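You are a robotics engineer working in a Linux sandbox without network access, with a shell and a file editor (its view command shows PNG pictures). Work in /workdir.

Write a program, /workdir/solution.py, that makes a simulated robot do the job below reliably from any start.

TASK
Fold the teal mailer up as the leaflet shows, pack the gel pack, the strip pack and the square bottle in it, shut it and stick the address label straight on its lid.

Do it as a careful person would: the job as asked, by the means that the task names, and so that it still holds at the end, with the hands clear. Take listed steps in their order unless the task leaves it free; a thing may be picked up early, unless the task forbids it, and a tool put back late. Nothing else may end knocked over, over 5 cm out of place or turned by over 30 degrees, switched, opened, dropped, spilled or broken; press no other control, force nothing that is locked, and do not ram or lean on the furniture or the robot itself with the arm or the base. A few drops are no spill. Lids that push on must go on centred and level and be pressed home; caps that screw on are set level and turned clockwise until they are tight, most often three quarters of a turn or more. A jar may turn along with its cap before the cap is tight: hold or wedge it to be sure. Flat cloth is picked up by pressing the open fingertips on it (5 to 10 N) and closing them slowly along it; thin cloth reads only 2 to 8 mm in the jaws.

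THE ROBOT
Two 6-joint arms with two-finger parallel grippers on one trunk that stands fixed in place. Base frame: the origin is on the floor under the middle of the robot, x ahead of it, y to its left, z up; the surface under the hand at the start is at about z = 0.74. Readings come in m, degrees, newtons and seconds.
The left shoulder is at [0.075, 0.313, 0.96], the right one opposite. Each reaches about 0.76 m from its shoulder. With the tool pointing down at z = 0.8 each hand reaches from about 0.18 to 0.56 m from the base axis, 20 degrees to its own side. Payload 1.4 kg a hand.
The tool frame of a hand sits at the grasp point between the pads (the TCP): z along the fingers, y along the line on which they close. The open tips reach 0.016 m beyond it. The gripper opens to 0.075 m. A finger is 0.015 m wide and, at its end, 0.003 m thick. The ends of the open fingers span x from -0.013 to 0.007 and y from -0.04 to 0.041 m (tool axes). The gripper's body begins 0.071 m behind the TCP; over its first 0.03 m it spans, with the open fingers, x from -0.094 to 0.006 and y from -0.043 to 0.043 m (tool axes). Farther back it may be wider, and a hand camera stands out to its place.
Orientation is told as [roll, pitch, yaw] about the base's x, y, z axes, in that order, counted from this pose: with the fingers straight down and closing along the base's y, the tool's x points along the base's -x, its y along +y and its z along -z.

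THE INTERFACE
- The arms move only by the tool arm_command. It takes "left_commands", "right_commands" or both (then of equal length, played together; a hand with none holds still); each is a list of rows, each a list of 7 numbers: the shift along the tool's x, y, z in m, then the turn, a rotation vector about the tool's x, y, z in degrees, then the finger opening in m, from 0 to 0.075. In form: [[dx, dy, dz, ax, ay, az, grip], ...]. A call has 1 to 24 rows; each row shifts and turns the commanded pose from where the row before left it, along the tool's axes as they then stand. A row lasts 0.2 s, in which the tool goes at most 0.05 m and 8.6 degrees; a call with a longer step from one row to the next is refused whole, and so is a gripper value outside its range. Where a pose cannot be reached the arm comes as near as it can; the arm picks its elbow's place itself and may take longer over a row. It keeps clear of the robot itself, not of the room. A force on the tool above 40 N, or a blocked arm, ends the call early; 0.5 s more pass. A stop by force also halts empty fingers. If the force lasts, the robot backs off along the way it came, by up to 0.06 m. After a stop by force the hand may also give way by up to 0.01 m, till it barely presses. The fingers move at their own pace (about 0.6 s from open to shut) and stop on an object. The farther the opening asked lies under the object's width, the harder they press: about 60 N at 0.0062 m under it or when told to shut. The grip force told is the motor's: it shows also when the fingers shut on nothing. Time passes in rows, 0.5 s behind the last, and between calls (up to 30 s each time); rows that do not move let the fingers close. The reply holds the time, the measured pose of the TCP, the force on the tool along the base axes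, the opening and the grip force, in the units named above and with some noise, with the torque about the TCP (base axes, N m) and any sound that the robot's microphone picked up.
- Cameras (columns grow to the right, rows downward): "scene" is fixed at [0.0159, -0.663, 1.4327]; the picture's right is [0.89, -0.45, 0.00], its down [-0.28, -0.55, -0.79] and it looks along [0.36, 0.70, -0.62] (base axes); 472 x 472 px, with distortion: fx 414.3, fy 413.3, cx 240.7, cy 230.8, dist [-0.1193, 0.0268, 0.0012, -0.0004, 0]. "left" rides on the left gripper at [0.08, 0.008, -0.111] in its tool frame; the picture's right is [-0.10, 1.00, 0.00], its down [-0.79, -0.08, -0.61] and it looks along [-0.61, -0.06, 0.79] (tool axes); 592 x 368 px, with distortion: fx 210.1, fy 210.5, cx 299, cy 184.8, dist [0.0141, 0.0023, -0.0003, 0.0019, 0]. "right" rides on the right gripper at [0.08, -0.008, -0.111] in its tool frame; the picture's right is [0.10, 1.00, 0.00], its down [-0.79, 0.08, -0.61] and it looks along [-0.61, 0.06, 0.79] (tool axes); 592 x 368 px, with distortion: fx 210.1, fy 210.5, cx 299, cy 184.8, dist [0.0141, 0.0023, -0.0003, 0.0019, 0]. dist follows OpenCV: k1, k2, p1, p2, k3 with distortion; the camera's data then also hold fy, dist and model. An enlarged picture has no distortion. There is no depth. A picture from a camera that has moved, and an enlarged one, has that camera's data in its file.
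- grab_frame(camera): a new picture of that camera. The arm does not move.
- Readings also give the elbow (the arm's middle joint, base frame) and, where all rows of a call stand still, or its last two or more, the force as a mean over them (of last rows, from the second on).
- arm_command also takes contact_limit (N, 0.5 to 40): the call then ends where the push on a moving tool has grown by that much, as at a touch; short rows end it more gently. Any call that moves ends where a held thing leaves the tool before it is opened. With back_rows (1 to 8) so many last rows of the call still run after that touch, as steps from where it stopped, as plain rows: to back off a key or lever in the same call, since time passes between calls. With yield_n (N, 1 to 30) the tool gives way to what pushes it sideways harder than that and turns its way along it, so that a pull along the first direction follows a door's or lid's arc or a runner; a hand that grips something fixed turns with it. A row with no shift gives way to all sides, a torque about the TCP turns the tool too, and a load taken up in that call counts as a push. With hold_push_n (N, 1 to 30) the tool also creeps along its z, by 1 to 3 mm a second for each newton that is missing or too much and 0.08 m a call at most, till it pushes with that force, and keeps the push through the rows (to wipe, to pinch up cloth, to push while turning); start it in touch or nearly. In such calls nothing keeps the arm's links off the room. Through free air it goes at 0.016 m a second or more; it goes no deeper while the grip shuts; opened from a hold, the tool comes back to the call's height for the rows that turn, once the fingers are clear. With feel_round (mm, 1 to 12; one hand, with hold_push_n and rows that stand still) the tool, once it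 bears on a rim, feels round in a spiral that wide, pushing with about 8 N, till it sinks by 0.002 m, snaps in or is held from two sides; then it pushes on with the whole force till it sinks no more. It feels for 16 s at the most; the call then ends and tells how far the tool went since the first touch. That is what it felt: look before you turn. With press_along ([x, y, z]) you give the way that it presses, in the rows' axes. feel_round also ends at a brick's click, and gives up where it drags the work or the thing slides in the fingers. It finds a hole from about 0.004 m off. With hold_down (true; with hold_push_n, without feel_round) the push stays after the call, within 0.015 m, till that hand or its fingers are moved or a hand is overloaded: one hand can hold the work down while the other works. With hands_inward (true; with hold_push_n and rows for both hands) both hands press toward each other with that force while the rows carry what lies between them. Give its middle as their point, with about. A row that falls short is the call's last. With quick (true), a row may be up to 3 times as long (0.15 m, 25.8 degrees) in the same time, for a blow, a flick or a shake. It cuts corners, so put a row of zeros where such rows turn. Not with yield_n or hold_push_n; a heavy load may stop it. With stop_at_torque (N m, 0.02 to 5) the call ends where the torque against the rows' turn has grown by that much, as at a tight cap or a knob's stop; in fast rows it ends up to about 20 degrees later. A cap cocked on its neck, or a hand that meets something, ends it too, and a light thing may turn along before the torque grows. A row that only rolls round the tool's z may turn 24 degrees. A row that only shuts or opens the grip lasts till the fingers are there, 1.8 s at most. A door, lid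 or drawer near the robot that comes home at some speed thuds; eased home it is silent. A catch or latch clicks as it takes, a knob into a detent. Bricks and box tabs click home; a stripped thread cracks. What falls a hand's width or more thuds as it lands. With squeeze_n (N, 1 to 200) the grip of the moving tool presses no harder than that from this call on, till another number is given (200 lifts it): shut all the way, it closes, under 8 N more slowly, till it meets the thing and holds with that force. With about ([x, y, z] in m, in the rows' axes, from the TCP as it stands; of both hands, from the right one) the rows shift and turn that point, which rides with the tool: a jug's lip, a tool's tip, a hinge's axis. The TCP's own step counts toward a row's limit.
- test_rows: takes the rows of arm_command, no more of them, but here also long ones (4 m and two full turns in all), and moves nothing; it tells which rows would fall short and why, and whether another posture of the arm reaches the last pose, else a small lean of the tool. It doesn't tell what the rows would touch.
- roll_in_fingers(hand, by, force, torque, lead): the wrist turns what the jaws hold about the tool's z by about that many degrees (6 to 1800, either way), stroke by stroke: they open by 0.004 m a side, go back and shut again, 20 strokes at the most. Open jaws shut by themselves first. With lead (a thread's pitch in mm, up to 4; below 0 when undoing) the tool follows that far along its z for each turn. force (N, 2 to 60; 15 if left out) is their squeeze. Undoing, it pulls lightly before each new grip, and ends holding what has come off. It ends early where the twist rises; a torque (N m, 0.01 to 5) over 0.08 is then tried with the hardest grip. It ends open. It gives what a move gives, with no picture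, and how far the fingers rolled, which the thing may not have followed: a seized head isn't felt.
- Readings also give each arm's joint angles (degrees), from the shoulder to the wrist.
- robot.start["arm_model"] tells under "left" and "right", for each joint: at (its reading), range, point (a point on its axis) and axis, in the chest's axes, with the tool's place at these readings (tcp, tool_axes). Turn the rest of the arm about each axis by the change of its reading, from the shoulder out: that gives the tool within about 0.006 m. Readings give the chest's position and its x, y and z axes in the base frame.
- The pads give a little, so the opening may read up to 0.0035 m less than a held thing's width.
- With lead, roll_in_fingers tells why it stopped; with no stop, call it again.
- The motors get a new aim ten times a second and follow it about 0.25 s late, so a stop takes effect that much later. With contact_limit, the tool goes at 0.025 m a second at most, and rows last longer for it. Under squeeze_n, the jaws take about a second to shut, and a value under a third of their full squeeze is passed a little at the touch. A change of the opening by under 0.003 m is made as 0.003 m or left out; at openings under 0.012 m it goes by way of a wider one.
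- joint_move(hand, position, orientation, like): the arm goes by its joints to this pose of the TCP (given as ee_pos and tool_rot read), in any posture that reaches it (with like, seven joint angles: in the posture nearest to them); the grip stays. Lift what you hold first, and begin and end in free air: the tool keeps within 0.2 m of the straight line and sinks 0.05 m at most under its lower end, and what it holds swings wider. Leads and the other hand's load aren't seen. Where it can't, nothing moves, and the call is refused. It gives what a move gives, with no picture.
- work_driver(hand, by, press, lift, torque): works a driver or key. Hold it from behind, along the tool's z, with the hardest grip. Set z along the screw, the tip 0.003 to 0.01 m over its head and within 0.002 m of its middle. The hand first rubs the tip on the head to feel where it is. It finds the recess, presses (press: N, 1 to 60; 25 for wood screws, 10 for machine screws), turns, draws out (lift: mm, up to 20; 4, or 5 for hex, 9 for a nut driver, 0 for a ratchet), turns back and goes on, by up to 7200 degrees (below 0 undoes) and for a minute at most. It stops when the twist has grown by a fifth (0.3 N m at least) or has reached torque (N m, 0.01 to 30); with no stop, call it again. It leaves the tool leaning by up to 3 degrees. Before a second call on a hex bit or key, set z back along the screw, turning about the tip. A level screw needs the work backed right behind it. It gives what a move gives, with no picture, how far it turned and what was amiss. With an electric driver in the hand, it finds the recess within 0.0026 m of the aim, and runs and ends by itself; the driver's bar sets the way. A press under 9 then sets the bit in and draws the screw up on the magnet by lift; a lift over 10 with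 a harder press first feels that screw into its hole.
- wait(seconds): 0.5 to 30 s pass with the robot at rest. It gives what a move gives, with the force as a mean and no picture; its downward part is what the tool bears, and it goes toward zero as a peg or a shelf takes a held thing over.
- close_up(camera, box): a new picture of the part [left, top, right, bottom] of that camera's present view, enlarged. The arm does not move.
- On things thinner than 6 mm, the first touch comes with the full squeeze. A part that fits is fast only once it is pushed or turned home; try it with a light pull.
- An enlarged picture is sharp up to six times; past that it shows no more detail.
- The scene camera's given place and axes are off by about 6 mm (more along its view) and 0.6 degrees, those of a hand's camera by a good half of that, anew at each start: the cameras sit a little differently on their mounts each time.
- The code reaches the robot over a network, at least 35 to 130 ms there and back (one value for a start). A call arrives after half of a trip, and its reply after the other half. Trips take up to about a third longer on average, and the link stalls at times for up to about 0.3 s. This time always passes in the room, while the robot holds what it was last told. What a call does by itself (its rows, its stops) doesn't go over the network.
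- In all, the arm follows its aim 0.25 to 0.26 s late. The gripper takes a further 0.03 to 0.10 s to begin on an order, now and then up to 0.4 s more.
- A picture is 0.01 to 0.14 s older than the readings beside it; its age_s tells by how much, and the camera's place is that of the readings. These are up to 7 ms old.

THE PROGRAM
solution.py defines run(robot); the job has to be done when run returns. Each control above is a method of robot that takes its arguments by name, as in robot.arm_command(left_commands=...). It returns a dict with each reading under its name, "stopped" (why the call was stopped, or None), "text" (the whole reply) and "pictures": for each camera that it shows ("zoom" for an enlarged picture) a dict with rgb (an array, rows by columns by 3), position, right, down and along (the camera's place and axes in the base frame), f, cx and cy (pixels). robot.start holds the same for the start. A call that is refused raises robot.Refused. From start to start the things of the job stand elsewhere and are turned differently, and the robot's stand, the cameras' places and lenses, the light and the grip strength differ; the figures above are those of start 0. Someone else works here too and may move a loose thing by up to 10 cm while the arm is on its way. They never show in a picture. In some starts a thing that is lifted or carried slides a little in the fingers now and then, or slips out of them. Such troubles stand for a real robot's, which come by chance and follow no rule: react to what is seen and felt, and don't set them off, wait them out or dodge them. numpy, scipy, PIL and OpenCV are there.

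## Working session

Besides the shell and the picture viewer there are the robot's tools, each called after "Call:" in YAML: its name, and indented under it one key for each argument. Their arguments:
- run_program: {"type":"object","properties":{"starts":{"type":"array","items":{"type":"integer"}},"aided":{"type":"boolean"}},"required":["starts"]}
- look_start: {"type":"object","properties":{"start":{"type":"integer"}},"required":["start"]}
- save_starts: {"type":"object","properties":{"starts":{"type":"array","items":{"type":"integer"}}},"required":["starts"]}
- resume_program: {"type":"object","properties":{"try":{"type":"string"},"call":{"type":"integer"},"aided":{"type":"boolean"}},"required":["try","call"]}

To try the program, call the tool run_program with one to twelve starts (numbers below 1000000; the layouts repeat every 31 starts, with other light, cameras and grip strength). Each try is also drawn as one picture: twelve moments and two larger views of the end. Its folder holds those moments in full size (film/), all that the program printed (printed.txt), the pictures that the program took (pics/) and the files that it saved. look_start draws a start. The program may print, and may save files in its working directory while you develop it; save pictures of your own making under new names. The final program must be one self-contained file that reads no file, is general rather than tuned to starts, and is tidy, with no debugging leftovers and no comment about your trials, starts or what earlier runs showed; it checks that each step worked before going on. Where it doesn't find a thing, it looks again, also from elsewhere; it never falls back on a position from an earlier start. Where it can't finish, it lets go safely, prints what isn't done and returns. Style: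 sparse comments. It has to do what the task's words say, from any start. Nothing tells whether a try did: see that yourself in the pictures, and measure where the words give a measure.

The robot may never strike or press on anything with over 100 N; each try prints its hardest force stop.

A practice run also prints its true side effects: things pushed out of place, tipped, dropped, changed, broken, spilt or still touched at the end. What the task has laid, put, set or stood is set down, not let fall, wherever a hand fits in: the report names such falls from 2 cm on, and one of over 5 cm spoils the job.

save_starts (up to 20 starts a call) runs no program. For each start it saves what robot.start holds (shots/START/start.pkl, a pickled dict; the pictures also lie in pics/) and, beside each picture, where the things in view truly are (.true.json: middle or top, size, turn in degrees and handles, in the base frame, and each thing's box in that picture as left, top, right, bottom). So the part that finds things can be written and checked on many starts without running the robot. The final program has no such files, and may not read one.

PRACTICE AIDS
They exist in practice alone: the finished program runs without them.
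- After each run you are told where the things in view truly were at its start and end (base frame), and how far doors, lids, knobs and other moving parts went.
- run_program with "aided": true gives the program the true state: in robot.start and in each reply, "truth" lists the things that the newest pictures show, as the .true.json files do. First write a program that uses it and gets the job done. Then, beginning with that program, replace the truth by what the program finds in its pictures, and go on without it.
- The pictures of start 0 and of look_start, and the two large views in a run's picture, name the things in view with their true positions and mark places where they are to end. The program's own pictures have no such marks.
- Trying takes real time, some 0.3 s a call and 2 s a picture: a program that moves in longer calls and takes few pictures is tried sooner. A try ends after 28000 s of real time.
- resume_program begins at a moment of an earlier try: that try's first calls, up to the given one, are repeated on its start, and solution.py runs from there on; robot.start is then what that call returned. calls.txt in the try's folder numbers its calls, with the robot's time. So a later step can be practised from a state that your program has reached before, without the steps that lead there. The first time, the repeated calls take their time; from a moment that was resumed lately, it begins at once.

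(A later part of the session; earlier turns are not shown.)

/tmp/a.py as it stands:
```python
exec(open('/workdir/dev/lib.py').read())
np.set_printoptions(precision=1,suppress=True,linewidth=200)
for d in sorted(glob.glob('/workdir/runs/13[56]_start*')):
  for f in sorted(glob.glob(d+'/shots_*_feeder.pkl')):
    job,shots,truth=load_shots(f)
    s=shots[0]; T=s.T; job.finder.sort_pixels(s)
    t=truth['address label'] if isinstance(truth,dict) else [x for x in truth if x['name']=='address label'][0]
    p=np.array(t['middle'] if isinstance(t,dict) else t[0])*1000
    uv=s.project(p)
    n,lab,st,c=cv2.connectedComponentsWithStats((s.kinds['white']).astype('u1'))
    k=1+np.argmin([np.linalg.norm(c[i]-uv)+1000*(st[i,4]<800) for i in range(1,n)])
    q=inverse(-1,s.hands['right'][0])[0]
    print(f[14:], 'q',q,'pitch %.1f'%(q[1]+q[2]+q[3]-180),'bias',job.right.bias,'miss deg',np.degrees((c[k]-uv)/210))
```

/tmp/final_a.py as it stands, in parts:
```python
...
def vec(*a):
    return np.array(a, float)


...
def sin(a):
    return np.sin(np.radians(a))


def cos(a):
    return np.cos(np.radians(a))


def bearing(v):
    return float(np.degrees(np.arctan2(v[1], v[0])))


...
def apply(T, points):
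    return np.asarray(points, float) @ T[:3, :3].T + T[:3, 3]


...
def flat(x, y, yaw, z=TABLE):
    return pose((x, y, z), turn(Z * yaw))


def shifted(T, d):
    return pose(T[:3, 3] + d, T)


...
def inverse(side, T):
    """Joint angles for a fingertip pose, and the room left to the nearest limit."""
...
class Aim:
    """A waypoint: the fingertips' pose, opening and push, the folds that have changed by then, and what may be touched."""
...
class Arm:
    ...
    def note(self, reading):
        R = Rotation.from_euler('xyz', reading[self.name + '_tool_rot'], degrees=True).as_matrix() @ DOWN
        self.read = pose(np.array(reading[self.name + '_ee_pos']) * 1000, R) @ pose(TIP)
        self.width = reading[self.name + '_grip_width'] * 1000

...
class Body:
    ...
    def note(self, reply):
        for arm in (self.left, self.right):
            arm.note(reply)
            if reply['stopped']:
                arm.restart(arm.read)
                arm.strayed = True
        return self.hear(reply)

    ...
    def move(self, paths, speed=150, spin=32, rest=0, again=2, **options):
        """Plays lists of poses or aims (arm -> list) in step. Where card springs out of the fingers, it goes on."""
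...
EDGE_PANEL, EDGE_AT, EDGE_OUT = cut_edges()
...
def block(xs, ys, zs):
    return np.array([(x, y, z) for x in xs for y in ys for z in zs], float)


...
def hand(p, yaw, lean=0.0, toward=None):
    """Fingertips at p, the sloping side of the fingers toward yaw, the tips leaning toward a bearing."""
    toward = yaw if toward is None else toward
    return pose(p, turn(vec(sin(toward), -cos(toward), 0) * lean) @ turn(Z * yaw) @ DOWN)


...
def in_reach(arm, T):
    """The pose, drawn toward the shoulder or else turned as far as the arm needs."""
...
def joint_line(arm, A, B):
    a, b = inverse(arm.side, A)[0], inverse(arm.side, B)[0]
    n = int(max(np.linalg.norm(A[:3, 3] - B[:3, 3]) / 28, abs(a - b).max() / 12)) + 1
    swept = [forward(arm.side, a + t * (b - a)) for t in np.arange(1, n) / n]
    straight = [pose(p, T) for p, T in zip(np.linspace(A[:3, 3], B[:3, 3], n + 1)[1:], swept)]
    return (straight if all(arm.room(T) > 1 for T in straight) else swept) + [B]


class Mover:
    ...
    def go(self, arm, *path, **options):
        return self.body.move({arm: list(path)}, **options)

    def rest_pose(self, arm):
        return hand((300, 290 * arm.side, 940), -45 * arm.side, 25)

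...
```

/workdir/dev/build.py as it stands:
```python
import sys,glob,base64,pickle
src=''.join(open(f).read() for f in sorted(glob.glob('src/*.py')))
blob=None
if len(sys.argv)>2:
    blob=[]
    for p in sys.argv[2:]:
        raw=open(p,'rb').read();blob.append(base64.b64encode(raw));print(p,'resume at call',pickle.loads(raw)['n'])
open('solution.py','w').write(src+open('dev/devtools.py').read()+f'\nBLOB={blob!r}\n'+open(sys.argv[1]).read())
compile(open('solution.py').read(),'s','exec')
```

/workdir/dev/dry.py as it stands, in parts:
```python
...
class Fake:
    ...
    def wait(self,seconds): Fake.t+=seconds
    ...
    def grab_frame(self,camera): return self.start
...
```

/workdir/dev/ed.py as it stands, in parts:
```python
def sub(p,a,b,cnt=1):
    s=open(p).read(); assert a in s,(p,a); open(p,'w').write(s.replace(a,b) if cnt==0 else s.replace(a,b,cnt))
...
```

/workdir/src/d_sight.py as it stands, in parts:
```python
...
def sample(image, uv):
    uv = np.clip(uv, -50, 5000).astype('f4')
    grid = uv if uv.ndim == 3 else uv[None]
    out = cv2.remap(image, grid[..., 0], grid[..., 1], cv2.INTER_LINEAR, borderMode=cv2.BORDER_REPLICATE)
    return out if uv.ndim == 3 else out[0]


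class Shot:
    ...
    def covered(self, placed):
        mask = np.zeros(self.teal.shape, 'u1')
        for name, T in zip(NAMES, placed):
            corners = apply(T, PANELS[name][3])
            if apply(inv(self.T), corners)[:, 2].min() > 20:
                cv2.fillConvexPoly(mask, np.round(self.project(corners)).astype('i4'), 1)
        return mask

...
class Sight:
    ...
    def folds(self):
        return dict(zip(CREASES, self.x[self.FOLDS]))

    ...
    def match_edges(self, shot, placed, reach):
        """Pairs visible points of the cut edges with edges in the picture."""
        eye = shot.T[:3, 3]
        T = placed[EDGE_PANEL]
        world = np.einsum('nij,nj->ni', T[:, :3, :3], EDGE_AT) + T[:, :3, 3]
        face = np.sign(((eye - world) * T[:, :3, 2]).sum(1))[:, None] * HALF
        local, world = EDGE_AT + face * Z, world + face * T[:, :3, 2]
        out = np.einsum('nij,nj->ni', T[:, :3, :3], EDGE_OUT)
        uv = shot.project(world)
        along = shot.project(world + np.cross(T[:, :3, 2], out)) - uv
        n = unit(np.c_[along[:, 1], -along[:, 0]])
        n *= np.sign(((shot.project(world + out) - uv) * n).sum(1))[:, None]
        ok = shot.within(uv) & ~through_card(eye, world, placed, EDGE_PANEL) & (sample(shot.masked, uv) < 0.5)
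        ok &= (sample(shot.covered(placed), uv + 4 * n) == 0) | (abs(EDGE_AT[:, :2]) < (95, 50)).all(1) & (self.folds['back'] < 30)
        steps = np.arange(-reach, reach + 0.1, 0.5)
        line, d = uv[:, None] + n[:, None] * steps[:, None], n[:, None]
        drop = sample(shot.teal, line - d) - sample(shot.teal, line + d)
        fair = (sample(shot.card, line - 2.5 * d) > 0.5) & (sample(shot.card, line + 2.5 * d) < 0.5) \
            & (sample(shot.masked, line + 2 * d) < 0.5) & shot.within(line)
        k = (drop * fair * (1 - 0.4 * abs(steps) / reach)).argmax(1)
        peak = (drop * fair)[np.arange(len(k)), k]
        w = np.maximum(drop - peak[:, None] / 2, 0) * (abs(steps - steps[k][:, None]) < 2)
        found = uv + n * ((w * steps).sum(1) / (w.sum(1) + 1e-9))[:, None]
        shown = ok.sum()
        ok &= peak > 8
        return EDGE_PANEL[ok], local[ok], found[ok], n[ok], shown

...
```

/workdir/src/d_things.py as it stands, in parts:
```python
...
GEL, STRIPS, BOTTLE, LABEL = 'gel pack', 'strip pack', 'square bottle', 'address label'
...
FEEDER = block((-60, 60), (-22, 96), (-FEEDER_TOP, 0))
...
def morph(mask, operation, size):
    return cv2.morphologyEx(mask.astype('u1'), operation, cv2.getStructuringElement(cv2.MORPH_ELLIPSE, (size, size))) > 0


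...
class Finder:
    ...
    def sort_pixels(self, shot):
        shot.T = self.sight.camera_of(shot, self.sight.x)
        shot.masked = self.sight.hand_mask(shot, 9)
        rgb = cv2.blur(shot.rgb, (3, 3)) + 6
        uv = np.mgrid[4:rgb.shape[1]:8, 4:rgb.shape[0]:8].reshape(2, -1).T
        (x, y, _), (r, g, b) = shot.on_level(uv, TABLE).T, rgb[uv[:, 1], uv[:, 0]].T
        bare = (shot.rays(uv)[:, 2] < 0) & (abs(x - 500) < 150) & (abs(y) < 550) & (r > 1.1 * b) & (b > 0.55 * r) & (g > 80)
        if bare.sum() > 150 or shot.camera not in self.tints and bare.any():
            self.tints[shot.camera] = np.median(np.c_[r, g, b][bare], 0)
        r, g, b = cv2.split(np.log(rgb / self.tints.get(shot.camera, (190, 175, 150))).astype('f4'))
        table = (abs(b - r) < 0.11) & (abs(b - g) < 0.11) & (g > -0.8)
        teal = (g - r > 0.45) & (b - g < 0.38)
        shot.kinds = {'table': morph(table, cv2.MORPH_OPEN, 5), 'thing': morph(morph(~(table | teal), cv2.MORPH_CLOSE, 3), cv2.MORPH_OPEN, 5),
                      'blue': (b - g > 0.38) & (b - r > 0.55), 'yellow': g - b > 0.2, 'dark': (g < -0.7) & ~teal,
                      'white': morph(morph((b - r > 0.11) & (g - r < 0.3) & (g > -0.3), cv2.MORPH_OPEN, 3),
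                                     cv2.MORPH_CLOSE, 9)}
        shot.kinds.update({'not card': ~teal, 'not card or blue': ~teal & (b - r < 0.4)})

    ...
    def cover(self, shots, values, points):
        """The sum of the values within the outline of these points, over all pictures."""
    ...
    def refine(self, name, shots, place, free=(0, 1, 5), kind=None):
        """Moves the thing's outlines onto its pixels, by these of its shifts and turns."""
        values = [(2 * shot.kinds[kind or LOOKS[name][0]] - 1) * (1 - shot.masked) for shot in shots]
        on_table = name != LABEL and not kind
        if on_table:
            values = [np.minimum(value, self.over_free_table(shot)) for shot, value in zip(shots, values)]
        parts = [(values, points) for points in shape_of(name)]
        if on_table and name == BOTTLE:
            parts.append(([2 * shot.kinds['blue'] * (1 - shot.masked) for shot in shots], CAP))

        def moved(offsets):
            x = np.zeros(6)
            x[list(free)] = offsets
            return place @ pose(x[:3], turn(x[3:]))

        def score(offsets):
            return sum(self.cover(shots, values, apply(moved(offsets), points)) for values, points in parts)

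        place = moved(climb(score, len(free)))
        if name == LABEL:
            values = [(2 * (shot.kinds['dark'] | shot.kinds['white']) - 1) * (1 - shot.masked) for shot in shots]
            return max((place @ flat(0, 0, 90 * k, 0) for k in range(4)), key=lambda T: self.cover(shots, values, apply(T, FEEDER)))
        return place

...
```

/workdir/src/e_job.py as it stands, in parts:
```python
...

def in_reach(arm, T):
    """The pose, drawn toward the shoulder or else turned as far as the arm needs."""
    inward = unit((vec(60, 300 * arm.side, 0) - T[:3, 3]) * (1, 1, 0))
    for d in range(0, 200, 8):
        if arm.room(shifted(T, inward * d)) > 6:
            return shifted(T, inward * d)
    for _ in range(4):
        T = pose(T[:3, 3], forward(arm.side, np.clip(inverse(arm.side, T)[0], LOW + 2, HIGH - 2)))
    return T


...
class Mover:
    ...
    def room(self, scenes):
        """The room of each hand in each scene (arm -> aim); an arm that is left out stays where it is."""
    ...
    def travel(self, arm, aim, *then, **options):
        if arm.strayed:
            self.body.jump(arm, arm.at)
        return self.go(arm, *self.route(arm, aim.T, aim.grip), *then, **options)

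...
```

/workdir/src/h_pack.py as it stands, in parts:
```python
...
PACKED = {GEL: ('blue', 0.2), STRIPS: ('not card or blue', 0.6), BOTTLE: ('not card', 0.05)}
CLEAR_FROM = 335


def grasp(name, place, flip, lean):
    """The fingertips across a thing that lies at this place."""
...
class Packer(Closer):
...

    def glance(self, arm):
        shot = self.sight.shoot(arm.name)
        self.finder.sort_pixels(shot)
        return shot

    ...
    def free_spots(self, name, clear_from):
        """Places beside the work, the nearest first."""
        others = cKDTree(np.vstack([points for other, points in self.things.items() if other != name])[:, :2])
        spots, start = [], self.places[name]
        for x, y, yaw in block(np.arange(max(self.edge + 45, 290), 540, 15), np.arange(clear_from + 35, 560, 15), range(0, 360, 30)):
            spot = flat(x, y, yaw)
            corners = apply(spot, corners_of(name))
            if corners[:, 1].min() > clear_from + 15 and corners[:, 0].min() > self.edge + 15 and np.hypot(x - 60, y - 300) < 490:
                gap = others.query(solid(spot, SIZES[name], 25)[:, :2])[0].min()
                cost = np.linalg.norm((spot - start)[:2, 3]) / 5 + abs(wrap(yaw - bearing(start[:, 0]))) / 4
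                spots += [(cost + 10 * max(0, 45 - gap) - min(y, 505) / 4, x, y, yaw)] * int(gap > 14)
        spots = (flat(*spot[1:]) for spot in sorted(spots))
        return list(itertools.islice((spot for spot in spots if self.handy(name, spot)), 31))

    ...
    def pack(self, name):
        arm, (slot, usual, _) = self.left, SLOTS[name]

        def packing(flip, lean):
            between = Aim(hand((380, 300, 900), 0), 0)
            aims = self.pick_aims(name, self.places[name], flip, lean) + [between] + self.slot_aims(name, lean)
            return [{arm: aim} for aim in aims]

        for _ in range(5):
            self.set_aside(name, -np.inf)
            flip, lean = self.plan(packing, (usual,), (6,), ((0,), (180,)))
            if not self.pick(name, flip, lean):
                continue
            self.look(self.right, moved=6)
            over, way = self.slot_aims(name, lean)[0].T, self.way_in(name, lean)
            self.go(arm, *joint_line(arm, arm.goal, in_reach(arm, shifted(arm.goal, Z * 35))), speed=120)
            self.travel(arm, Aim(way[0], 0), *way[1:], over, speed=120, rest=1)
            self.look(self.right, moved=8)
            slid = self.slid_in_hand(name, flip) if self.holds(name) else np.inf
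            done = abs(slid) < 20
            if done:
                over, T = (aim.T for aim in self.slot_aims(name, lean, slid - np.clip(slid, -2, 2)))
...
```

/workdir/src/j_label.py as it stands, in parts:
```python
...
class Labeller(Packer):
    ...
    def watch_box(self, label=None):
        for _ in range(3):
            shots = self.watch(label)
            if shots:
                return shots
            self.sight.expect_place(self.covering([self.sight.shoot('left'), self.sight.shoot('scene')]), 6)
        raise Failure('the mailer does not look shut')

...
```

```bash
cd /workdir; sed -i "s/t\['middle'\]/t['centre']/" /tmp/a.py; python3 /tmp/a.py | sed 's/_start/ /; s/shots_//; s/_feeder.pkl//'
```

```text
135 124/708 q [-11.1  24.6  92.   58.7  -0.1  -3.4] pitch -4.8 bias [ 0.5 -0.3  0.5 -3.3  0.3  3.4] miss deg [0.7 0.5]
135 124/718 q [-11.5  24.6  91.7  58.7  -0.1  -3.4] pitch -5.0 bias [ 0.5 -0.3  0.5 -3.3  0.3  3.4] miss deg [0.7 0.6]
135 129/565 q [-13.5  60.4  28.3  78.7  -0.2  -4.1] pitch -12.6 bias [-0.9  0.   0.7  2.2  0.1  4. ] miss deg [-4.9  4.8]
135 129/567 q [-14.1  60.4  31.   78.4  -0.2  -4.1] pitch -10.2 bias [-0.9  0.   0.7  2.2  0.1  4. ] miss deg [-4.  -3.8]
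135 129/569 q [-13.9  60.4  30.9  78.4  -0.   -3.9] pitch -10.3 bias [-0.9  0.   0.7  2.2  0.1  4. ] miss deg [-3.4 -3.9]
135 129/579 q [-13.4  59.6  32.1  77.3  -0.1  -4. ] pitch -11.0 bias [-0.9  0.   0.7  2.2  0.1  4. ] miss deg [-3.4 -4.1]
135 130/578 q [-9.7 47.1 55.2 71.   1.4  0. ] pitch -6.7 bias [ 0.7  0.3 -0.5 -0.8 -1.6  0.1] miss deg [-0.3 -0.8]
135 132/601 q [-17.9  14.4 105.   49.6   1.6  -0.4] pitch -10.9 bias [ 1.3  0.5 -0.   2.5 -1.6  0.4] miss deg [-0.5 -4.9]
135 132/611 q [-17.9  14.6 104.9  49.6   1.5  -0.4] pitch -10.9 bias [ 1.3  0.5 -0.   2.5 -1.6  0.4] miss deg [-0.5 -5. ]
135 133/564 q [ 8.4 56.9 36.8 75.5 -1.1  4.1] pitch -10.8 bias [-2.7  0.5  0.2  2.4  1.  -3.9] miss deg [-3.5  0. ]
135 134/556 q [-10.7  48.4  52.9  73.2  -1.1  -2. ] pitch -5.6 bias [ 1.2 -0.2  0.1 -2.6  1.   2.1] miss deg [3.2 0.9]
135 135/562 q [-17.2  28.   86.7  60.   -0.4   0.4] pitch -5.3 bias [-0.5 -0.4  0.5 -3.1  0.3 -0.5] miss deg [-0.9  0.5]
135 136/609 q [-17.4  41.1  65.5  66.6   1.2  -1.7] pitch -6.8 bias [ 0.9 -0.1  0.2 -1.2 -1.   1.9] miss deg [ 0.2 -1.3]
135 137/563 q [-21.4  25.   90.9  57.4  -1.6  -1.4] pitch -6.7 bias [ 0.5  0.1 -0.1 -1.3  1.5  1.5] miss deg [ 2.  -1.4]
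135 137/573 q [-21.5  25.3  90.3  57.6  -1.6  -1.4] pitch -6.8 bias [ 0.5  0.1 -0.1 -1.3  1.5  1.5] miss deg [ 2.  -1.4]
135 138/586 q [-8.9 58.3 33.6 76.8  1.7 -2.4] pitch -11.3 bias [ 0.1  0.2  0.3  2.4 -1.7  2.5] miss deg [-2.3  0.8]
135 138/596 q [-9.  59.1 32.3 77.6  1.6 -2.4] pitch -11.0 bias [ 0.1  0.2  0.3  2.4 -1.7  2.5] miss deg [-2.2 -2. ]
135 139/616 q [-11.8  52.6  44.8  75.4   0.5  -0.8] pitch -7.2 bias [-0.8 -0.   0.1 -1.  -0.7  1.2] miss deg [-3.4 -1.8]
135 139/626 q [-12.   52.5  46.4  74.4   0.6  -1.2] pitch -6.7 bias [-0.8 -0.   0.1 -1.  -0.7  1.2] miss deg [-3.4 -1.7]
136 140/569 q [-8.  58.2 35.3 76.4 -1.   1.9] pitch -10.1 bias [-0.4  0.2  0.6  2.   1.  -1.5] miss deg [-0.5 -1.8]
136 142/545 q [-13.6  32.1  79.5  56.4  -1.   -1.5] pitch -12.1 bias [-1.2  0.2  0.6  3.2  1.   1.7] miss deg [-3.4 -8. ]
136 142/555 q [-14.3  31.7  80.6  56.1  -1.1  -1.9] pitch -11.6 bias [-1.2  0.2  0.6  3.2  1.   1.7] miss deg [-3.4 -7.5]
136 143/554 q [-11.5  61.6  25.6  80.3  -0.2  -0.2] pitch -12.5 bias [0.4 0.2 0.8 1.8 0.2 0.3] miss deg [-0.3  6.7]
136 143/563 q [-11.3  60.6  29.6  78.8  -0.2  -0.3] pitch -11.0 bias [0.4 0.2 0.8 1.8 0.2 0.3] miss deg [-0.1  4.3]
136 143/565 q [-11.8  59.7  32.4  77.8  -0.4  -0.4] pitch -10.0 bias [0.4 0.2 0.8 1.8 0.2 0.3] miss deg [ 0.4 -2. ]
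136 144/565 q [-12.8  47.1  55.9  71.7   1.8   0.4] pitch -5.3 bias [ 1.  -0.6  0.5 -2.7 -1.9 -0.3] miss deg [0.  0.4]
136 144/575 q [-12.6  48.4  53.5  72.7   1.8   0.2] pitch -5.4 bias [ 1.  -0.6  0.5 -2.7 -1.9 -0.3] miss deg [0.8 0.4]
136 146/603 q [-11.   57.   36.4  80.1  -2.1   1.5] pitch -6.6 bias [ 0.4 -0.   0.3 -2.3  2.3 -1.4] miss deg [2.9 0.2]
136 147/565 q [ 4.6 55.3 39.8 79.3  0.4  0.5] pitch -5.5 bias [ 1.3  0.3 -0.5 -2.3 -0.5 -0.8] miss deg [2.3 0.9]
136 147/575 q [ 4.7 57.  37.  80.7  0.5  0.7] pitch -5.4 bias [ 1.3  0.3 -0.5 -2.3 -0.5 -0.8] miss deg [2.4 1.1]
136 149/569 q [-20.5  55.9  39.   78.6   0.5  -1. ] pitch -6.5 bias [ 1.  -0.1  0.1 -1.6 -0.4  0.9] miss deg [1.  0.5]
136 150/552 q [-30.7  41.8  64.5  65.6   0.5   0.2] pitch -8.2 bias [ 0.4 -0.1  0.3 -0.1 -0.8 -0.2] miss deg [-0.6 -2.8]
136 150/562 q [-31.1  41.8  64.3  65.5   0.6  -0.2] pitch -8.3 bias [ 0.4 -0.1  0.3 -0.1 -0.8 -0.2] miss deg [-0.5 -2.8]
136 151/573 q [-3.  58.4 33.9 78.2  1.2 -0.5] pitch -9.5 bias [ 0.6  0.3 -0.2  0.7 -1.1  0.6] miss deg [ 0.6 -2.8]
136 151/583 q [-2.7 58.2 35.4 78.2  0.9 -0.6] pitch -8.2 bias [ 0.6  0.3 -0.2  0.7 -1.1  0.6] miss deg [ 0.6 -2.6]
136 152/591 q [-20.5  40.4  66.8  65.8  -0.2  -2.6] pitch -7.0 bias [ 0.1 -0.1  0.2 -1.2  0.   2.6] miss deg [-0.5 -1.5]
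136 152/601 q [-20.9  40.4  66.9  65.7  -0.2  -2.6] pitch -7.1 bias [ 0.1 -0.1  0.2 -1.2  0.   2.6] miss deg [-0.5 -1.5]
136 153/667 q [ 2.4 60.9 31.4 82.6  0.3  2. ] pitch -5.1 bias [ 1.6 -0.3  0.2 -2.2 -0.4 -2.1] miss deg [3.3 1.7]
136 156/526 q [ 4.8 19.3 99.  54.1 -2.   1.2] pitch -7.5 bias [ 0.   0.2  0.1 -0.6  1.9 -1.2] miss deg [ 2.  -0.4]
```

```bash
cd /workdir; cat > exp/e61.py <<'E'
def experiment(job):
    arm = job.right
    arm.bias = vec(0.42, 0.17, 0.79, 1.82, 0.21, 0.26); job.sight.x[6:12] = arm.bias
    old = vec(627.4, -411.2, 815)
    ahead = bearing(old - (60, -300, 0))
    for name, T in (('old', in_reach(arm, hand(old + Z * 70, ahead, 8))), ('lean', in_reach(arm, hand(old + Z * 70 - 90 * vec(cos(ahead), sin(ahead), 0), ahead, 25)))):
        job.go(arm, *joint_line(arm, arm.goal, job.rest_pose(arm)), rest=2)
        r = job.go(arm, *[Aim(E, 75) for E in joint_line(arm, arm.goal, T)], rest=2)
        print(name, 'goal', arm.wanted[:3, 3], inverse(-1, arm.wanted), 'sent', inverse(-1, arm.sent)[0])
        print(r['text'][:700])
        first = None
        for k in range(8):
            r = job.robot.grab_frame(camera='right'); p = r['pictures']['right']
            g = cv2.cvtColor(np.asarray(p['rgb']), cv2.COLOR_RGB2GRAY).astype('f4')[100:260, 380:590]
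            first = g if first is None else first
            print(k, r.get('clock'), p['age_s'], np.array(p['position']) * 1000, np.degrees(np.arcsin(p['along'][2])).round(2), np.round(cv2.phaseCorrelate(first, g)[0], 1), r.get('right_joint angles'))
            if k > 3: job.robot.wait(seconds=0.5)
E
python3 dev/build.py exp/e61.py
```

```text
(no output)
```

Call:
run_program:
  starts: [143]
  aided: true

```text
start 143: the program ran to its end; ended at 24 s after 28 calls; force stops 0; side effects: none; picture: runs/137_start143/film.png
truly, at the start (base frame, m): teal mailer middle [0.42, -0.015, 0.741], turned -103.0 degrees; gel pack middle [0.636, 0.213, 0.748], turned -163.0 degrees; teal mailer inside top [0.424, -0.016, 0.743], turned -103.0 degrees; strip pack middle [0.452, 0.273, 0.748], turned -94.0 degrees; square bottle middle [0.378, 0.226, 0.755], turned -90.0 degrees; address label middle [0.64, -0.417, 0.815], turned -112.0 degrees; teal mailer right front ear middle [0.314, -0.112, 0.741], turned to -0.0 degrees (shut 90.0, open 0.0); teal mailer right outer wall middle [0.391, -0.14, 0.741], turned to -0.0 degrees (shut 90.0, open 0.0); teal mailer right wall top middle [0.384, -0.171, 0.741], turned to 0.0 degrees (shut 90.0, open 0.0); teal mailer right inner wall middle [0.376, -0.202, 0.741], turned to 0.0 degrees (shut 90.0, open 0.0); teal mailer front wall middle [0.34, 0.003, 0.741], turned to 0.0 degrees (shut 90.0, open 0.0); teal mailer left front ear middle [0.368, 0.119, 0.741], turned to -0.0 degrees (shut 90.0, open 0.0); teal mailer right back ear middle [0.473, -0.149, 0.741], turned to 0.0 degrees (shut 90.0, open 0.0); teal mailer back wall middle [0.501, -0.034, 0.741], turned to -0.0 degrees (shut 90.0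, open 0.0); teal mailer left outer wall middle [0.449, 0.109, 0.741], turned to -0.0 degrees (shut 90.0, open 0.0); teal mailer left wall top middle [0.456, 0.14, 0.741], turned to 0.0 degrees (shut 90.0, open 0.0)
truly, at the end (base frame, m): teal mailer middle [0.42, -0.015, 0.741], turned -103.0 degrees; gel pack middle [0.636, 0.213, 0.748], turned -163.0 degrees; teal mailer inside top [0.424, -0.016, 0.743], turned -103.0 degrees; strip pack middle [0.452, 0.273, 0.748], turned -94.0 degrees; square bottle middle [0.378, 0.226, 0.755], turned -90.0 degrees; address label middle [0.64, -0.417, 0.815], turned -112.0 degrees; label feeder middle [0.675, -0.43, 0.777], turned -112.0 degrees; teal mailer left front ear middle [0.368, 0.119, 0.741], turned to -0.0 degrees (shut 90.0, open 0.0); teal mailer right lid wing middle [0.556, -0.158, 0.741], turned to 0.0 degrees (shut 90.0, open 0.0); teal mailer left outer wall middle [0.449, 0.109, 0.741], turned to -0.0 degrees (shut 90.0, open 0.0); teal mailer left wall top middle [0.456, 0.14, 0.741], turned to 0.0 degrees (shut 90.0, open 0.0); teal mailer front wall middle [0.34, 0.003, 0.741], turned to 0.0 degrees (shut 90.0, open 0.0); teal mailer left inner wall middle [0.464, 0.171, 0.741], turned to 0.0 degrees (shut 90.0, open 0.0); teal mailer right inner wall middle [0.376, -0.202, 0.741], turned to 0.0 degrees (shut 90.0, open 0.0); teal mailer right back ear middle [0.473, -0.149, 0.741], turned to 0.0 degrees (shut 90.0, open 0.0); teal mailer right wall top middle [0.384, -0.171, 0.741], turned to 0.0 degrees (shut 90.0, open 0.0)
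truly, parts that move: teal mailer right front ear turns from 90 (shut) to 0 (open) degrees: -0 at the start, -0 to -0 on the way, -0 at the end; teal mailer right outer wall turns from 90 (shut) to 0 (open) degrees: -0 at the start, -0 to -0 on the way, -0 at the end; teal mailer right wall top turns from 90 (shut) to 0 (open) degrees: 0 at the start, 0 to 0 on the way, 0 at the end; teal mailer right inner wall turns from 90 (shut) to 0 (open) degrees: 0 at the start, 0 to 0 on the way, 0 at the end; teal mailer front wall turns from 90 (shut) to 0 (open) degrees: 0 at the start, 0 to 0 on the way, 0 at the end; teal mailer left front ear turns from 90 (shut) to 0 (open) degrees: -0 at the start, -0 to -0 on the way, -0 at the end; teal mailer right back ear turns from 90 (shut) to 0 (open) degrees: 0 at the start, 0 to 0 on the way, 0 at the end; teal mailer back wall turns from 90 (shut) to 0 (open) degrees: -0 at the start, -0 to -0 on the way, -0 at the end
-0.6]
clock: 6.8
left_ee_pos: [0.2998, 0.1474, 0.9956]
left_tool_rot: [-0.8, -0.2, -0.1]
left_force: [0.3, -0.8, -0.5]
left_mean force: [0.18, -0.21, -0.22]
left_ft_torque: [-0.01, -0.02, 0.01]
left_grip_width: 0.075
left_gripper_force: 0.0
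left_joint angles: [28.0, 10.5, 0.0, 89.5, 79.5, 89.4, 27.9]
left_elbow: [0.12, 0.2681, 1.2199]
right_ee_pos: [0.5523, -0.4004, 0.9157]
right_tool_rot: [-0.2, -12.9, -11.6]
right_force: [-5.9, 1.4, 0.1]
right_mean force: [-3.37, 0.83, -0.89]
right_ft_torque: [0.01, -0.01, 0.03]
right_grip_width: 0.075
right_gripper_force: 0.1
right_joint angles: [-11.5, 60.2, 0.0, 27.8, 79.1, 90.3, 0.1]
right_elbow: [0.3041, -0.349, 1.091]
right joints allow a turn about the to
0 None 0.043 [ 448.6 -385.9 1000.8] -40.56 [0. 0.] None
1 None 0.029 [ 447.4 -385.5  999. ] -41.55 [0.3 3.9] None
2 None 0.039 [ 447.3 -385.4  999.8] -41.49 [-0.1  1. ] None
3 None 0.025 [ 447.5 -385.5 1000.1] -41.38 [-0.7 -3.6] None
4 None 0.045 [ 447.4 -385.5 1000. ] -41.43 [-0.6 -6.5] None
5 None 0.029 [ 448.  -385.8 1001. ] -41.0 [-0.3  0.1] None
6 None 0.047 [ 448.  -385.9 1001. ] -41.0 [-0.3  0.2] None
7 None 0.021 [ 448.  -385.9 1001. ] -40.99 [-0.2  0.2] None
lean goal [ 550.1 -400.3  893.2] (array([-11.5,  34.7,  77.4,  40.1,  -0.2,  -0.3]), np.float64(47.8861948216023)) sent [-11.7  35.2  77.   40.4  -0.6  -0.6]
clock: 18.2
left_ee_pos: [0.2998, 0.1473, 0.9957]
left_tool_rot: [-0.8, -0.2, -0.1]
left_force: [-0.5, -0.6, -0.3]
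left_mean force: [-0.17, 0.07, 0.07]
left_ft_torque: [-0.02, -0.01, -0.03]
left_grip_width: 0.075
left_gripper_force: 0.2
left_joint angles: [28.0, 10.5, 0.0, 89.5, 79.5, 89.4, 28.0]
left_elbow: [0.12, 0.2681, 1.2199]
right_ee_pos: [0.5425, -0.3998, 0.9084]
right_tool_rot: [-0.2, -27.9, -11.8]
right_force: [-1.6, 0.7, -0.5]
right_mean force: [-3.21, 0.72, -0.67]
right_ft_torque: [-0.01, -0.02, 0.08]
right_grip_width: 0.075
right_gripper_force: 0.1
right_joint angles: [-11.6, 34.5, 0.0, 77.6, 40.0, 90.3, 0.2]
right_elbow: [0.226, -0.334, 1.178]
right joints allow a turn about the
0 None 0.044 [ 420.  -380.6  968.3] -24.34 [0. 0.] None
1 None 0.03 [ 420.  -380.6  968.3] -24.34 [0. 0.] None
2 None 0.04 [ 420.  -380.6  968.3] -24.34 [ 0. -0.] None
3 None 0.027 [ 420.  -380.6  968.3] -24.34 [0. 0.] None
4 None 0.036 [ 420.  -380.6  968.3] -24.34 [ 0. -0.] None
5 None 0.044 [ 420.1 -380.6  968.3] -24.34 [ 0.1 -0. ] None
6 None 0.018 [ 420.1 -380.6  968.3] -24.33 [ 0.1 -0.1] None
7 None 0.036 [ 420.1 -380.7  968.4] -24.32 [ 0.1 -0.1] None
```

```bash
cd /workdir; for d in runs/13[56]_start*; do echo -n "${d:5} "; grep -h "find \(gel\|strip\|square\)\|missed" $d/log.txt | sed -E 's/^\[([0-9]+)\] find (...)[a-z ]* ([0-9.]+) at \[ *([-0-9.]+) +([-0-9.]+).* off \[ *([-0-9.]+) +([-0-9.]+) *\].*/\1 \2 \3 \4 \5 \6 \7/' | awk '{ if ($2=="missed") printf "MISS "; else { if ($2 in ox) printf "%s%s r%d d(%.0f,%.0f) s%.1f | ", $1,$2, sqrt(($4-60)^2+($5-300)^2), $6-ox[$2], $7-oy[$2], $3; else {ox[$2]=$6; oy[$2]=$7} } }'; echo; done | cut -c1-330
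```

```text
135_start124 32squ r259 d(1,-3) s1.0 | 44str r353 d(-0,-2) s0.9 | 55gel r501 d(2,-5) s1.0 | 521gel r466 d(0,-5) s1.0 | 541str r420 d(0,0) s1.0 | 562squ r327 d(-4,1) s0.9 | 
135_start125 32gel r579 d(-3,6) s1.0 | 
135_start129 33squ r355 d(-2,1) s1.0 | 45str r416 d(-2,-0) s1.0 | 56gel r563 d(1,-10) s1.0 | 59gel r501 d(4,-10) s1.0 | 61gel r498 d(2,-6) s1.0 | 371gel r458 d(2,-6) s1.0 | 391str r481 d(1,-1) s1.0 | 411squ r387 d(2,2) s0.9 | 
135_start130 32str r353 d(-0,-4) s1.0 | 44gel r458 d(-1,-3) s1.0 | 55squ r548 d(-4,-1) s0.9 | 385gel r477 d(-3,-1) s1.0 | 387gel r477 d(-4,-1) s1.0 | 407str r404 d(-5,0) s1.0 | 427squ r376 d(-2,-1) s1.0 | 
135_start132 33squ r239 d(-3,3) s0.9 | 45str r475 d(0,-4) s1.0 | 56gel r484 d(-1,-5) s1.0 | 398gel r410 d(-7,-2) s1.0 | 418str r503 d(19,6) s1.0 | 420str r485 d(2,0) s1.0 | 431str r490 d(4,-2) s1.0 | 452squ r300 d(-5,5) s1.0 | 
135_start133 33squ r292 d(-1,2) s0.9 | 44str r383 d(-1,-1) s1.0 | 55gel r515 d(-2,-2) s1.0 | 374gel r459 d(-0,0) s1.0 | 394str r437 d(3,-1) s1.0 | 415squ r347 d(3,4) s0.8 | 
135_start134 32gel r301 d(-1,1) s1.0 | 43squ r385 d(0,-1) s1.0 | 54str r555 d(0,-0) s1.0 | 364gel r374 d(-9,2) s1.0 | 384str r386 d(-2,-4) s1.0 | 404squ r481 d(-7,2) s0.9 | 
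135_start135 33squ r370 d(1,1) s1.0 | 45str r493 d(4,-2) s1.0 | 56gel r530 d(-19,4) s0.9 | 373gel r387 d(-2,-5) s1.0 | 393str r491 d(4,1) s1.0 | 414squ r410 d(2,3) s1.0 | 
135_start136 32squ r480 d(-3,3) s0.9 | 44str r496 d(2,-2) s1.0 | 55gel r685 d(-1,-0) s1.0 | 58gel r614 d(3,-2) s1.0 | 60gel r612 d(2,1) s1.0 | 63gel r534 d(4,-3) s1.0 | 65gel r532 d(2,-3) s1.0 | 68gel r459 d(5,-4) s1.0 | 70gel r457 d(3,-3) s1.0 | 413gel r351 d(-1,-4) s1.0 | 433str r480 d(-3,-0) s0.9 | 439str r411 d(-1,-5) s1.0 |
135_start137 32squ r318 d(0,3) s0.9 | 43str r512 d(-2,0) s0.9 | 55gel r566 d(1,-6) s1.0 | 378gel r344 d(-9,-7) s1.0 | 398str r485 d(-6,1) s0.9 | 418squ r388 d(-4,5) s1.0 | 
135_start138 32gel r401 d(-3,-4) s1.0 | 43squ r528 d(9,-10) s1.0 | 54str r641 d(4,-10) s0.9 | 57str r623 d(6,-4) s0.9 | 59str r621 d(4,-6) s1.0 | 395gel r437 d(1,-3) s1.0 | 415str r353 d(8,-3) s1.0 | 435squ r473 d(4,-5) s0.9 | 
135_start139 34str r421 d(-2,-2) s1.0 | 45gel r613 d(1,-1) s1.0 | 48gel r555 d(0,1) s1.0 | 50gel r556 d(2,-1) s1.0 | 427gel r468 d(-1,2) s1.0 | 447str r482 d(-6,-2) s1.0 | 468squ r392 d(1,2) s1.0 | 
136_start140 32squ r314 d(-1,-1) s1.0 | 43str r430 d(-3,-2) s1.0 | 54gel r611 d(-3,-0) s1.0 | 57gel r565 d(-0,2) s0.9 | 59gel r566 d(0,-2) s1.0 | 382gel r337 d(-5,-1) s1.0 | 403str r468 d(-1,3) s1.0 | 423squ r379 d(-5,2) s0.9 | 
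136_start142 32squ r250 d(-1,-2) s1.0 | 43gel r372 d(-2,-1) s1.0 | 54str r527 d(0,-6) s0.9 | 57str r452 d(3,-9) s0.9 | 59str r452 d(4,-3) s0.9 | 358gel r428 d(0,-3) s1.0 | 378str r476 d(4,-6) s1.0 | 399squ r314 d(-4,1) s0.9 | 
136_start143 33squ r309 d(0,2) s1.0 | 44str r375 d(-3,-6) s1.0 | 55gel r564 d(3,-6) s1.0 | 358gel r495 d(34,-0) s0.8 | 360gel r465 d(4,-3) s0.9 | 362gel r465 d(4,-5) s1.0 | 382str r457 d(-8,0) s1.0 | 403squ r338 d(-8,5) s1.0 | MISS 
136_start144 33str r334 d(1,-5) s0.8 | 45squ r311 d(2,-6) s1.0 | 56gel r388 d(-2,-6) s1.0 | 376gel r437 d(-4,-2) s1.0 | 396str r398 d(-3,-1) s1.0 | 416squ r300 d(0,-1) s0.9 | 
136_start146 32str r396 d(-1,-4) s0.9 | 43gel r552 d(-2,-4) s1.0 | 53gel r542 d(-6,6) s0.9 | 56gel r546 d(-2,-3) s1.0 | 67squ r569 d(2,-4) s1.0 | 416gel r456 d(-8,-3) s1.0 | 436str r441 d(-8,2) s1.0 | 456squ r325 d(-12,-5) s0.9 | 
136_start147 32gel r321 d(-1,-1) s1.0 | 44str r574 d(3,-1) s0.9 | 47str r498 d(3,-2) s1.0 | 49str r496 d(1,-2) s0.8 | 376gel r329 d(-8,-1) s1.0 | 396str r473 d(-2,-4) s1.0 | 416squ r400 d(-2,3) s0.9 | 
136_start149 32squ r386 d(3,-2) s1.0 | 44str r493 d(-1,-8) s1.0 | 55gel r594 d(-1,-5) s1.0 | 371gel r307 d(-2,-6) s1.0 | 391str r461 d(-7,-7) s1.0 | 411squ r423 d(-3,2) s0.9 | 
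136_start150 32squ r338 d(1,-3) s1.0 | 43str r373 d(2,-3) s0.9 | 55gel r464 d(-1,-1) s1.0 | 361gel r454 d(-5,-2) s1.0 | 381str r445 d(-1,0) s1.0 | 401squ r345 d(-2,-2) s0.9 | 
136_start151 32squ r348 d(-0,0) s1.0 | 43gel r481 d(-1,-2) s1.0 | 384gel r378 d(-4,-1) s1.0 | 404str r507 d(1,0) s1.0 | 424squ r401 d(-2,2) s0.9 | 
136_start152 32squ r371 d(1,-2) s0.9 | 43gel r540 d(-3,-0) s1.0 | 54str r648 d(7,-3) s0.9 | 402gel r472 d(-3,-1) s1.0 | 423str r465 d(3,-3) s1.0 | 443squ r387 d(-2,-2) s0.9 | 
136_start153 33squ r368 d(-3,-0) s1.0 | 44gel r481 d(-2,1) s1.0 | 55str r574 d(0,-0) s1.0 | 475gel r451 d(-4,1) s1.0 | 496str r355 d(-3,-11) s1.0 | 517squ r425 d(-10,5) s1.0 | 
136_start156 32gel r578 d(-1,4) s1.0 | 340gel r488 d(-6,4) s1.0 | 360str r474 d(-0,5) s1.0 | 380squ r414 d(-4,4) s1.0 | 
```

```bash
cd /workdir; cat > /tmp/e.py <<'E'
exec(open('/workdir/dev/ed.py').read())
T='/workdir/src/d_things.py'; H='/workdir/src/h_pack.py'; J='/workdir/src/j_label.py'; EJ='/workdir/src/e_job.py'
sub(H,"""    def glance(self, arm):
        shot =""","""    def glance(self, arm):
        if inverse(arm.side, arm.read)[0][2] < STRETCHED:
            self.body.note(self.robot.wait(seconds=2))
        shot =""")
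sub(H,"CLEAR_FROM = 335\n","CLEAR_FROM = 335\n# With the elbow's angle under this, the hand swings on for a while after a move.\nSTRETCHED = 55\n")
sub(EJ,"def in_reach(arm, T):","def in_reach(arm, T, room=6):")
sub(EJ,"if arm.room(shifted(T, inward * d)) > 6:","if arm.room(shifted(T, inward * d)) > room:")
sub(J,"""        for _ in range(3):
            old = self.places[LABEL]
            ahead = bearing(old[:3, 3] - (60, -300, 0))
            self.travel(arm, Aim(in_reach(arm, hand(old[:3, 3] + Z * 70, ahead, 8)), 75), rest=2)
""","""        for _ in range(5):
            old = self.places[LABEL]
            out = old[:2, 3] - (60, -300)
            lean = np.interp(np.linalg.norm(out), (420, 560), (8, 24))
            self.travel(arm, Aim(in_reach(arm, hand(old[:3, 3] + Z * 70, bearing(out), lean), 18), 75), rest=2)
""")
# long lines
sub('/workdir/src/d_sight.py',"""        ok &= (sample(shot.covered(placed), uv + 4 * n) == 0) | (abs(EDGE_AT[:, :2]) < (95, 50)).all(1) & (self.folds['back'] < 30)
""","""        slots = (abs(EDGE_AT[:, :2]) < (95, 50)).all(1) & (self.folds['back'] < 30)
        ok &= (sample(shot.covered(placed), uv + 4 * n) == 0) | slots
""")
sub(T,"""        shot.kinds = {'table': morph(table, cv2.MORPH_OPEN, 5), 'thing': morph(morph(~(table | teal), cv2.MORPH_CLOSE, 3), cv2.MORPH_OPEN, 5),
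""","""        shot.kinds = {'table': morph(table, cv2.MORPH_OPEN, 5),
                      'thing': morph(morph(~(table | teal), cv2.MORPH_CLOSE, 3), cv2.MORPH_OPEN, 5),
""")
sub(T,"""            return max((place @ flat(0, 0, 90 * k, 0) for k in range(4)), key=lambda T: self.cover(shots, values, apply(T, FEEDER)))
""","""            turned = [place @ flat(0, 0, 90 * k, 0) for k in range(4)]
            return max(turned, key=lambda T: self.cover(shots, values, apply(T, FEEDER)))
""")
sub(H,"""        for x, y, yaw in block(np.arange(max(self.edge + 45, 290), 540, 15), np.arange(clear_from + 35, 560, 15), range(0, 360, 30)):
""","""        xs, ys = np.arange(max(self.edge + 45, 290), 540, 15), np.arange(clear_from + 35, 560, 15)
        for x, y, yaw in block(xs, ys, range(0, 360, 30)):
""")
E
python3 /tmp/e.py; sed -n 225,250p src/f_fold.py; sed -n 70,80p src/g_lid.py; grep -n "wait\|class" dev/dry.py dev/devtools.py | head -20
```

```text
            self.let_go(arm)
            self.sight.expect_place(there, 6)
            self.sight.expect('front', 50, 8)
        self.park(arm)
        self.look(self.left, self.right, moved=14)

    def crank_front(self):
        """Folds the front wall so far over that it springs back to upright."""
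        arm = self.left

        def cranking(flip, along, slant, *there):
            return [{arm: aim} for aim in self.front_aims(flip, along, slant)[2][:3:2]] + self.cranking(flip, along, slant, *there)

        start = self.sight.place
        flip, along, slant, *there = self.plan(cranking, (-38, -8, *start[:2, 3], bearing(start[:, 0])), (18, 15, 50, 60, 25),
                                               SIGNS[1], 4)
        taken, there = self.take_front(arm, flip, along, slant), flat(*there)
        if taken:
            pinch, steep = taken
            self.go(arm, *self.carrying(pinch, there, (steep, 70), 3, 4), rest=1)
            self.sight.expect_place(there, 6)
            self.go(arm, *[pinch.aim(there, {'front': a}, press=8 + max(0, a - 110) / 5) for a in np.linspace(80, 156, 9)], rest=1)
            snap(self, 'over', arm=arm)
            self.robot.wait(seconds=30)
            self.go(arm, *[pinch.aim(there, {'front': a}, press=(a - 80) / 6) for a in range(145, 84, -10)])
            self.let_go(arm)
        """Folds a wing flat on the lid and keeps both pinched."""
        arm, upright = self.arm_at(s), self.held_lid()

        def combing(*stance):
            comb = Comb(('wing', s), *stance)
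            aims = [self.comb_aim(comb, self.WING, stage, upright, back=back) for stage, back in ((0, 40), (0, 0), (30, 0), (60, 0))]
            if s < 0:
                aims.append(self.comb_aim(comb, self.WING, 60, self.lid_frame(self.AJAR), lid=self.AJAR, flap=116))
                aims[-1].touch = ['lid', comb.name]
            return [{arm: aim} for aim in aims]

dev/dry.py:5:class Fake:
dev/dry.py:8:    def wait(self,seconds): Fake.t+=seconds
dev/devtools.py:4:class Spy:
dev/devtools.py:59:    r = SPY.wait(seconds=0.5)
```

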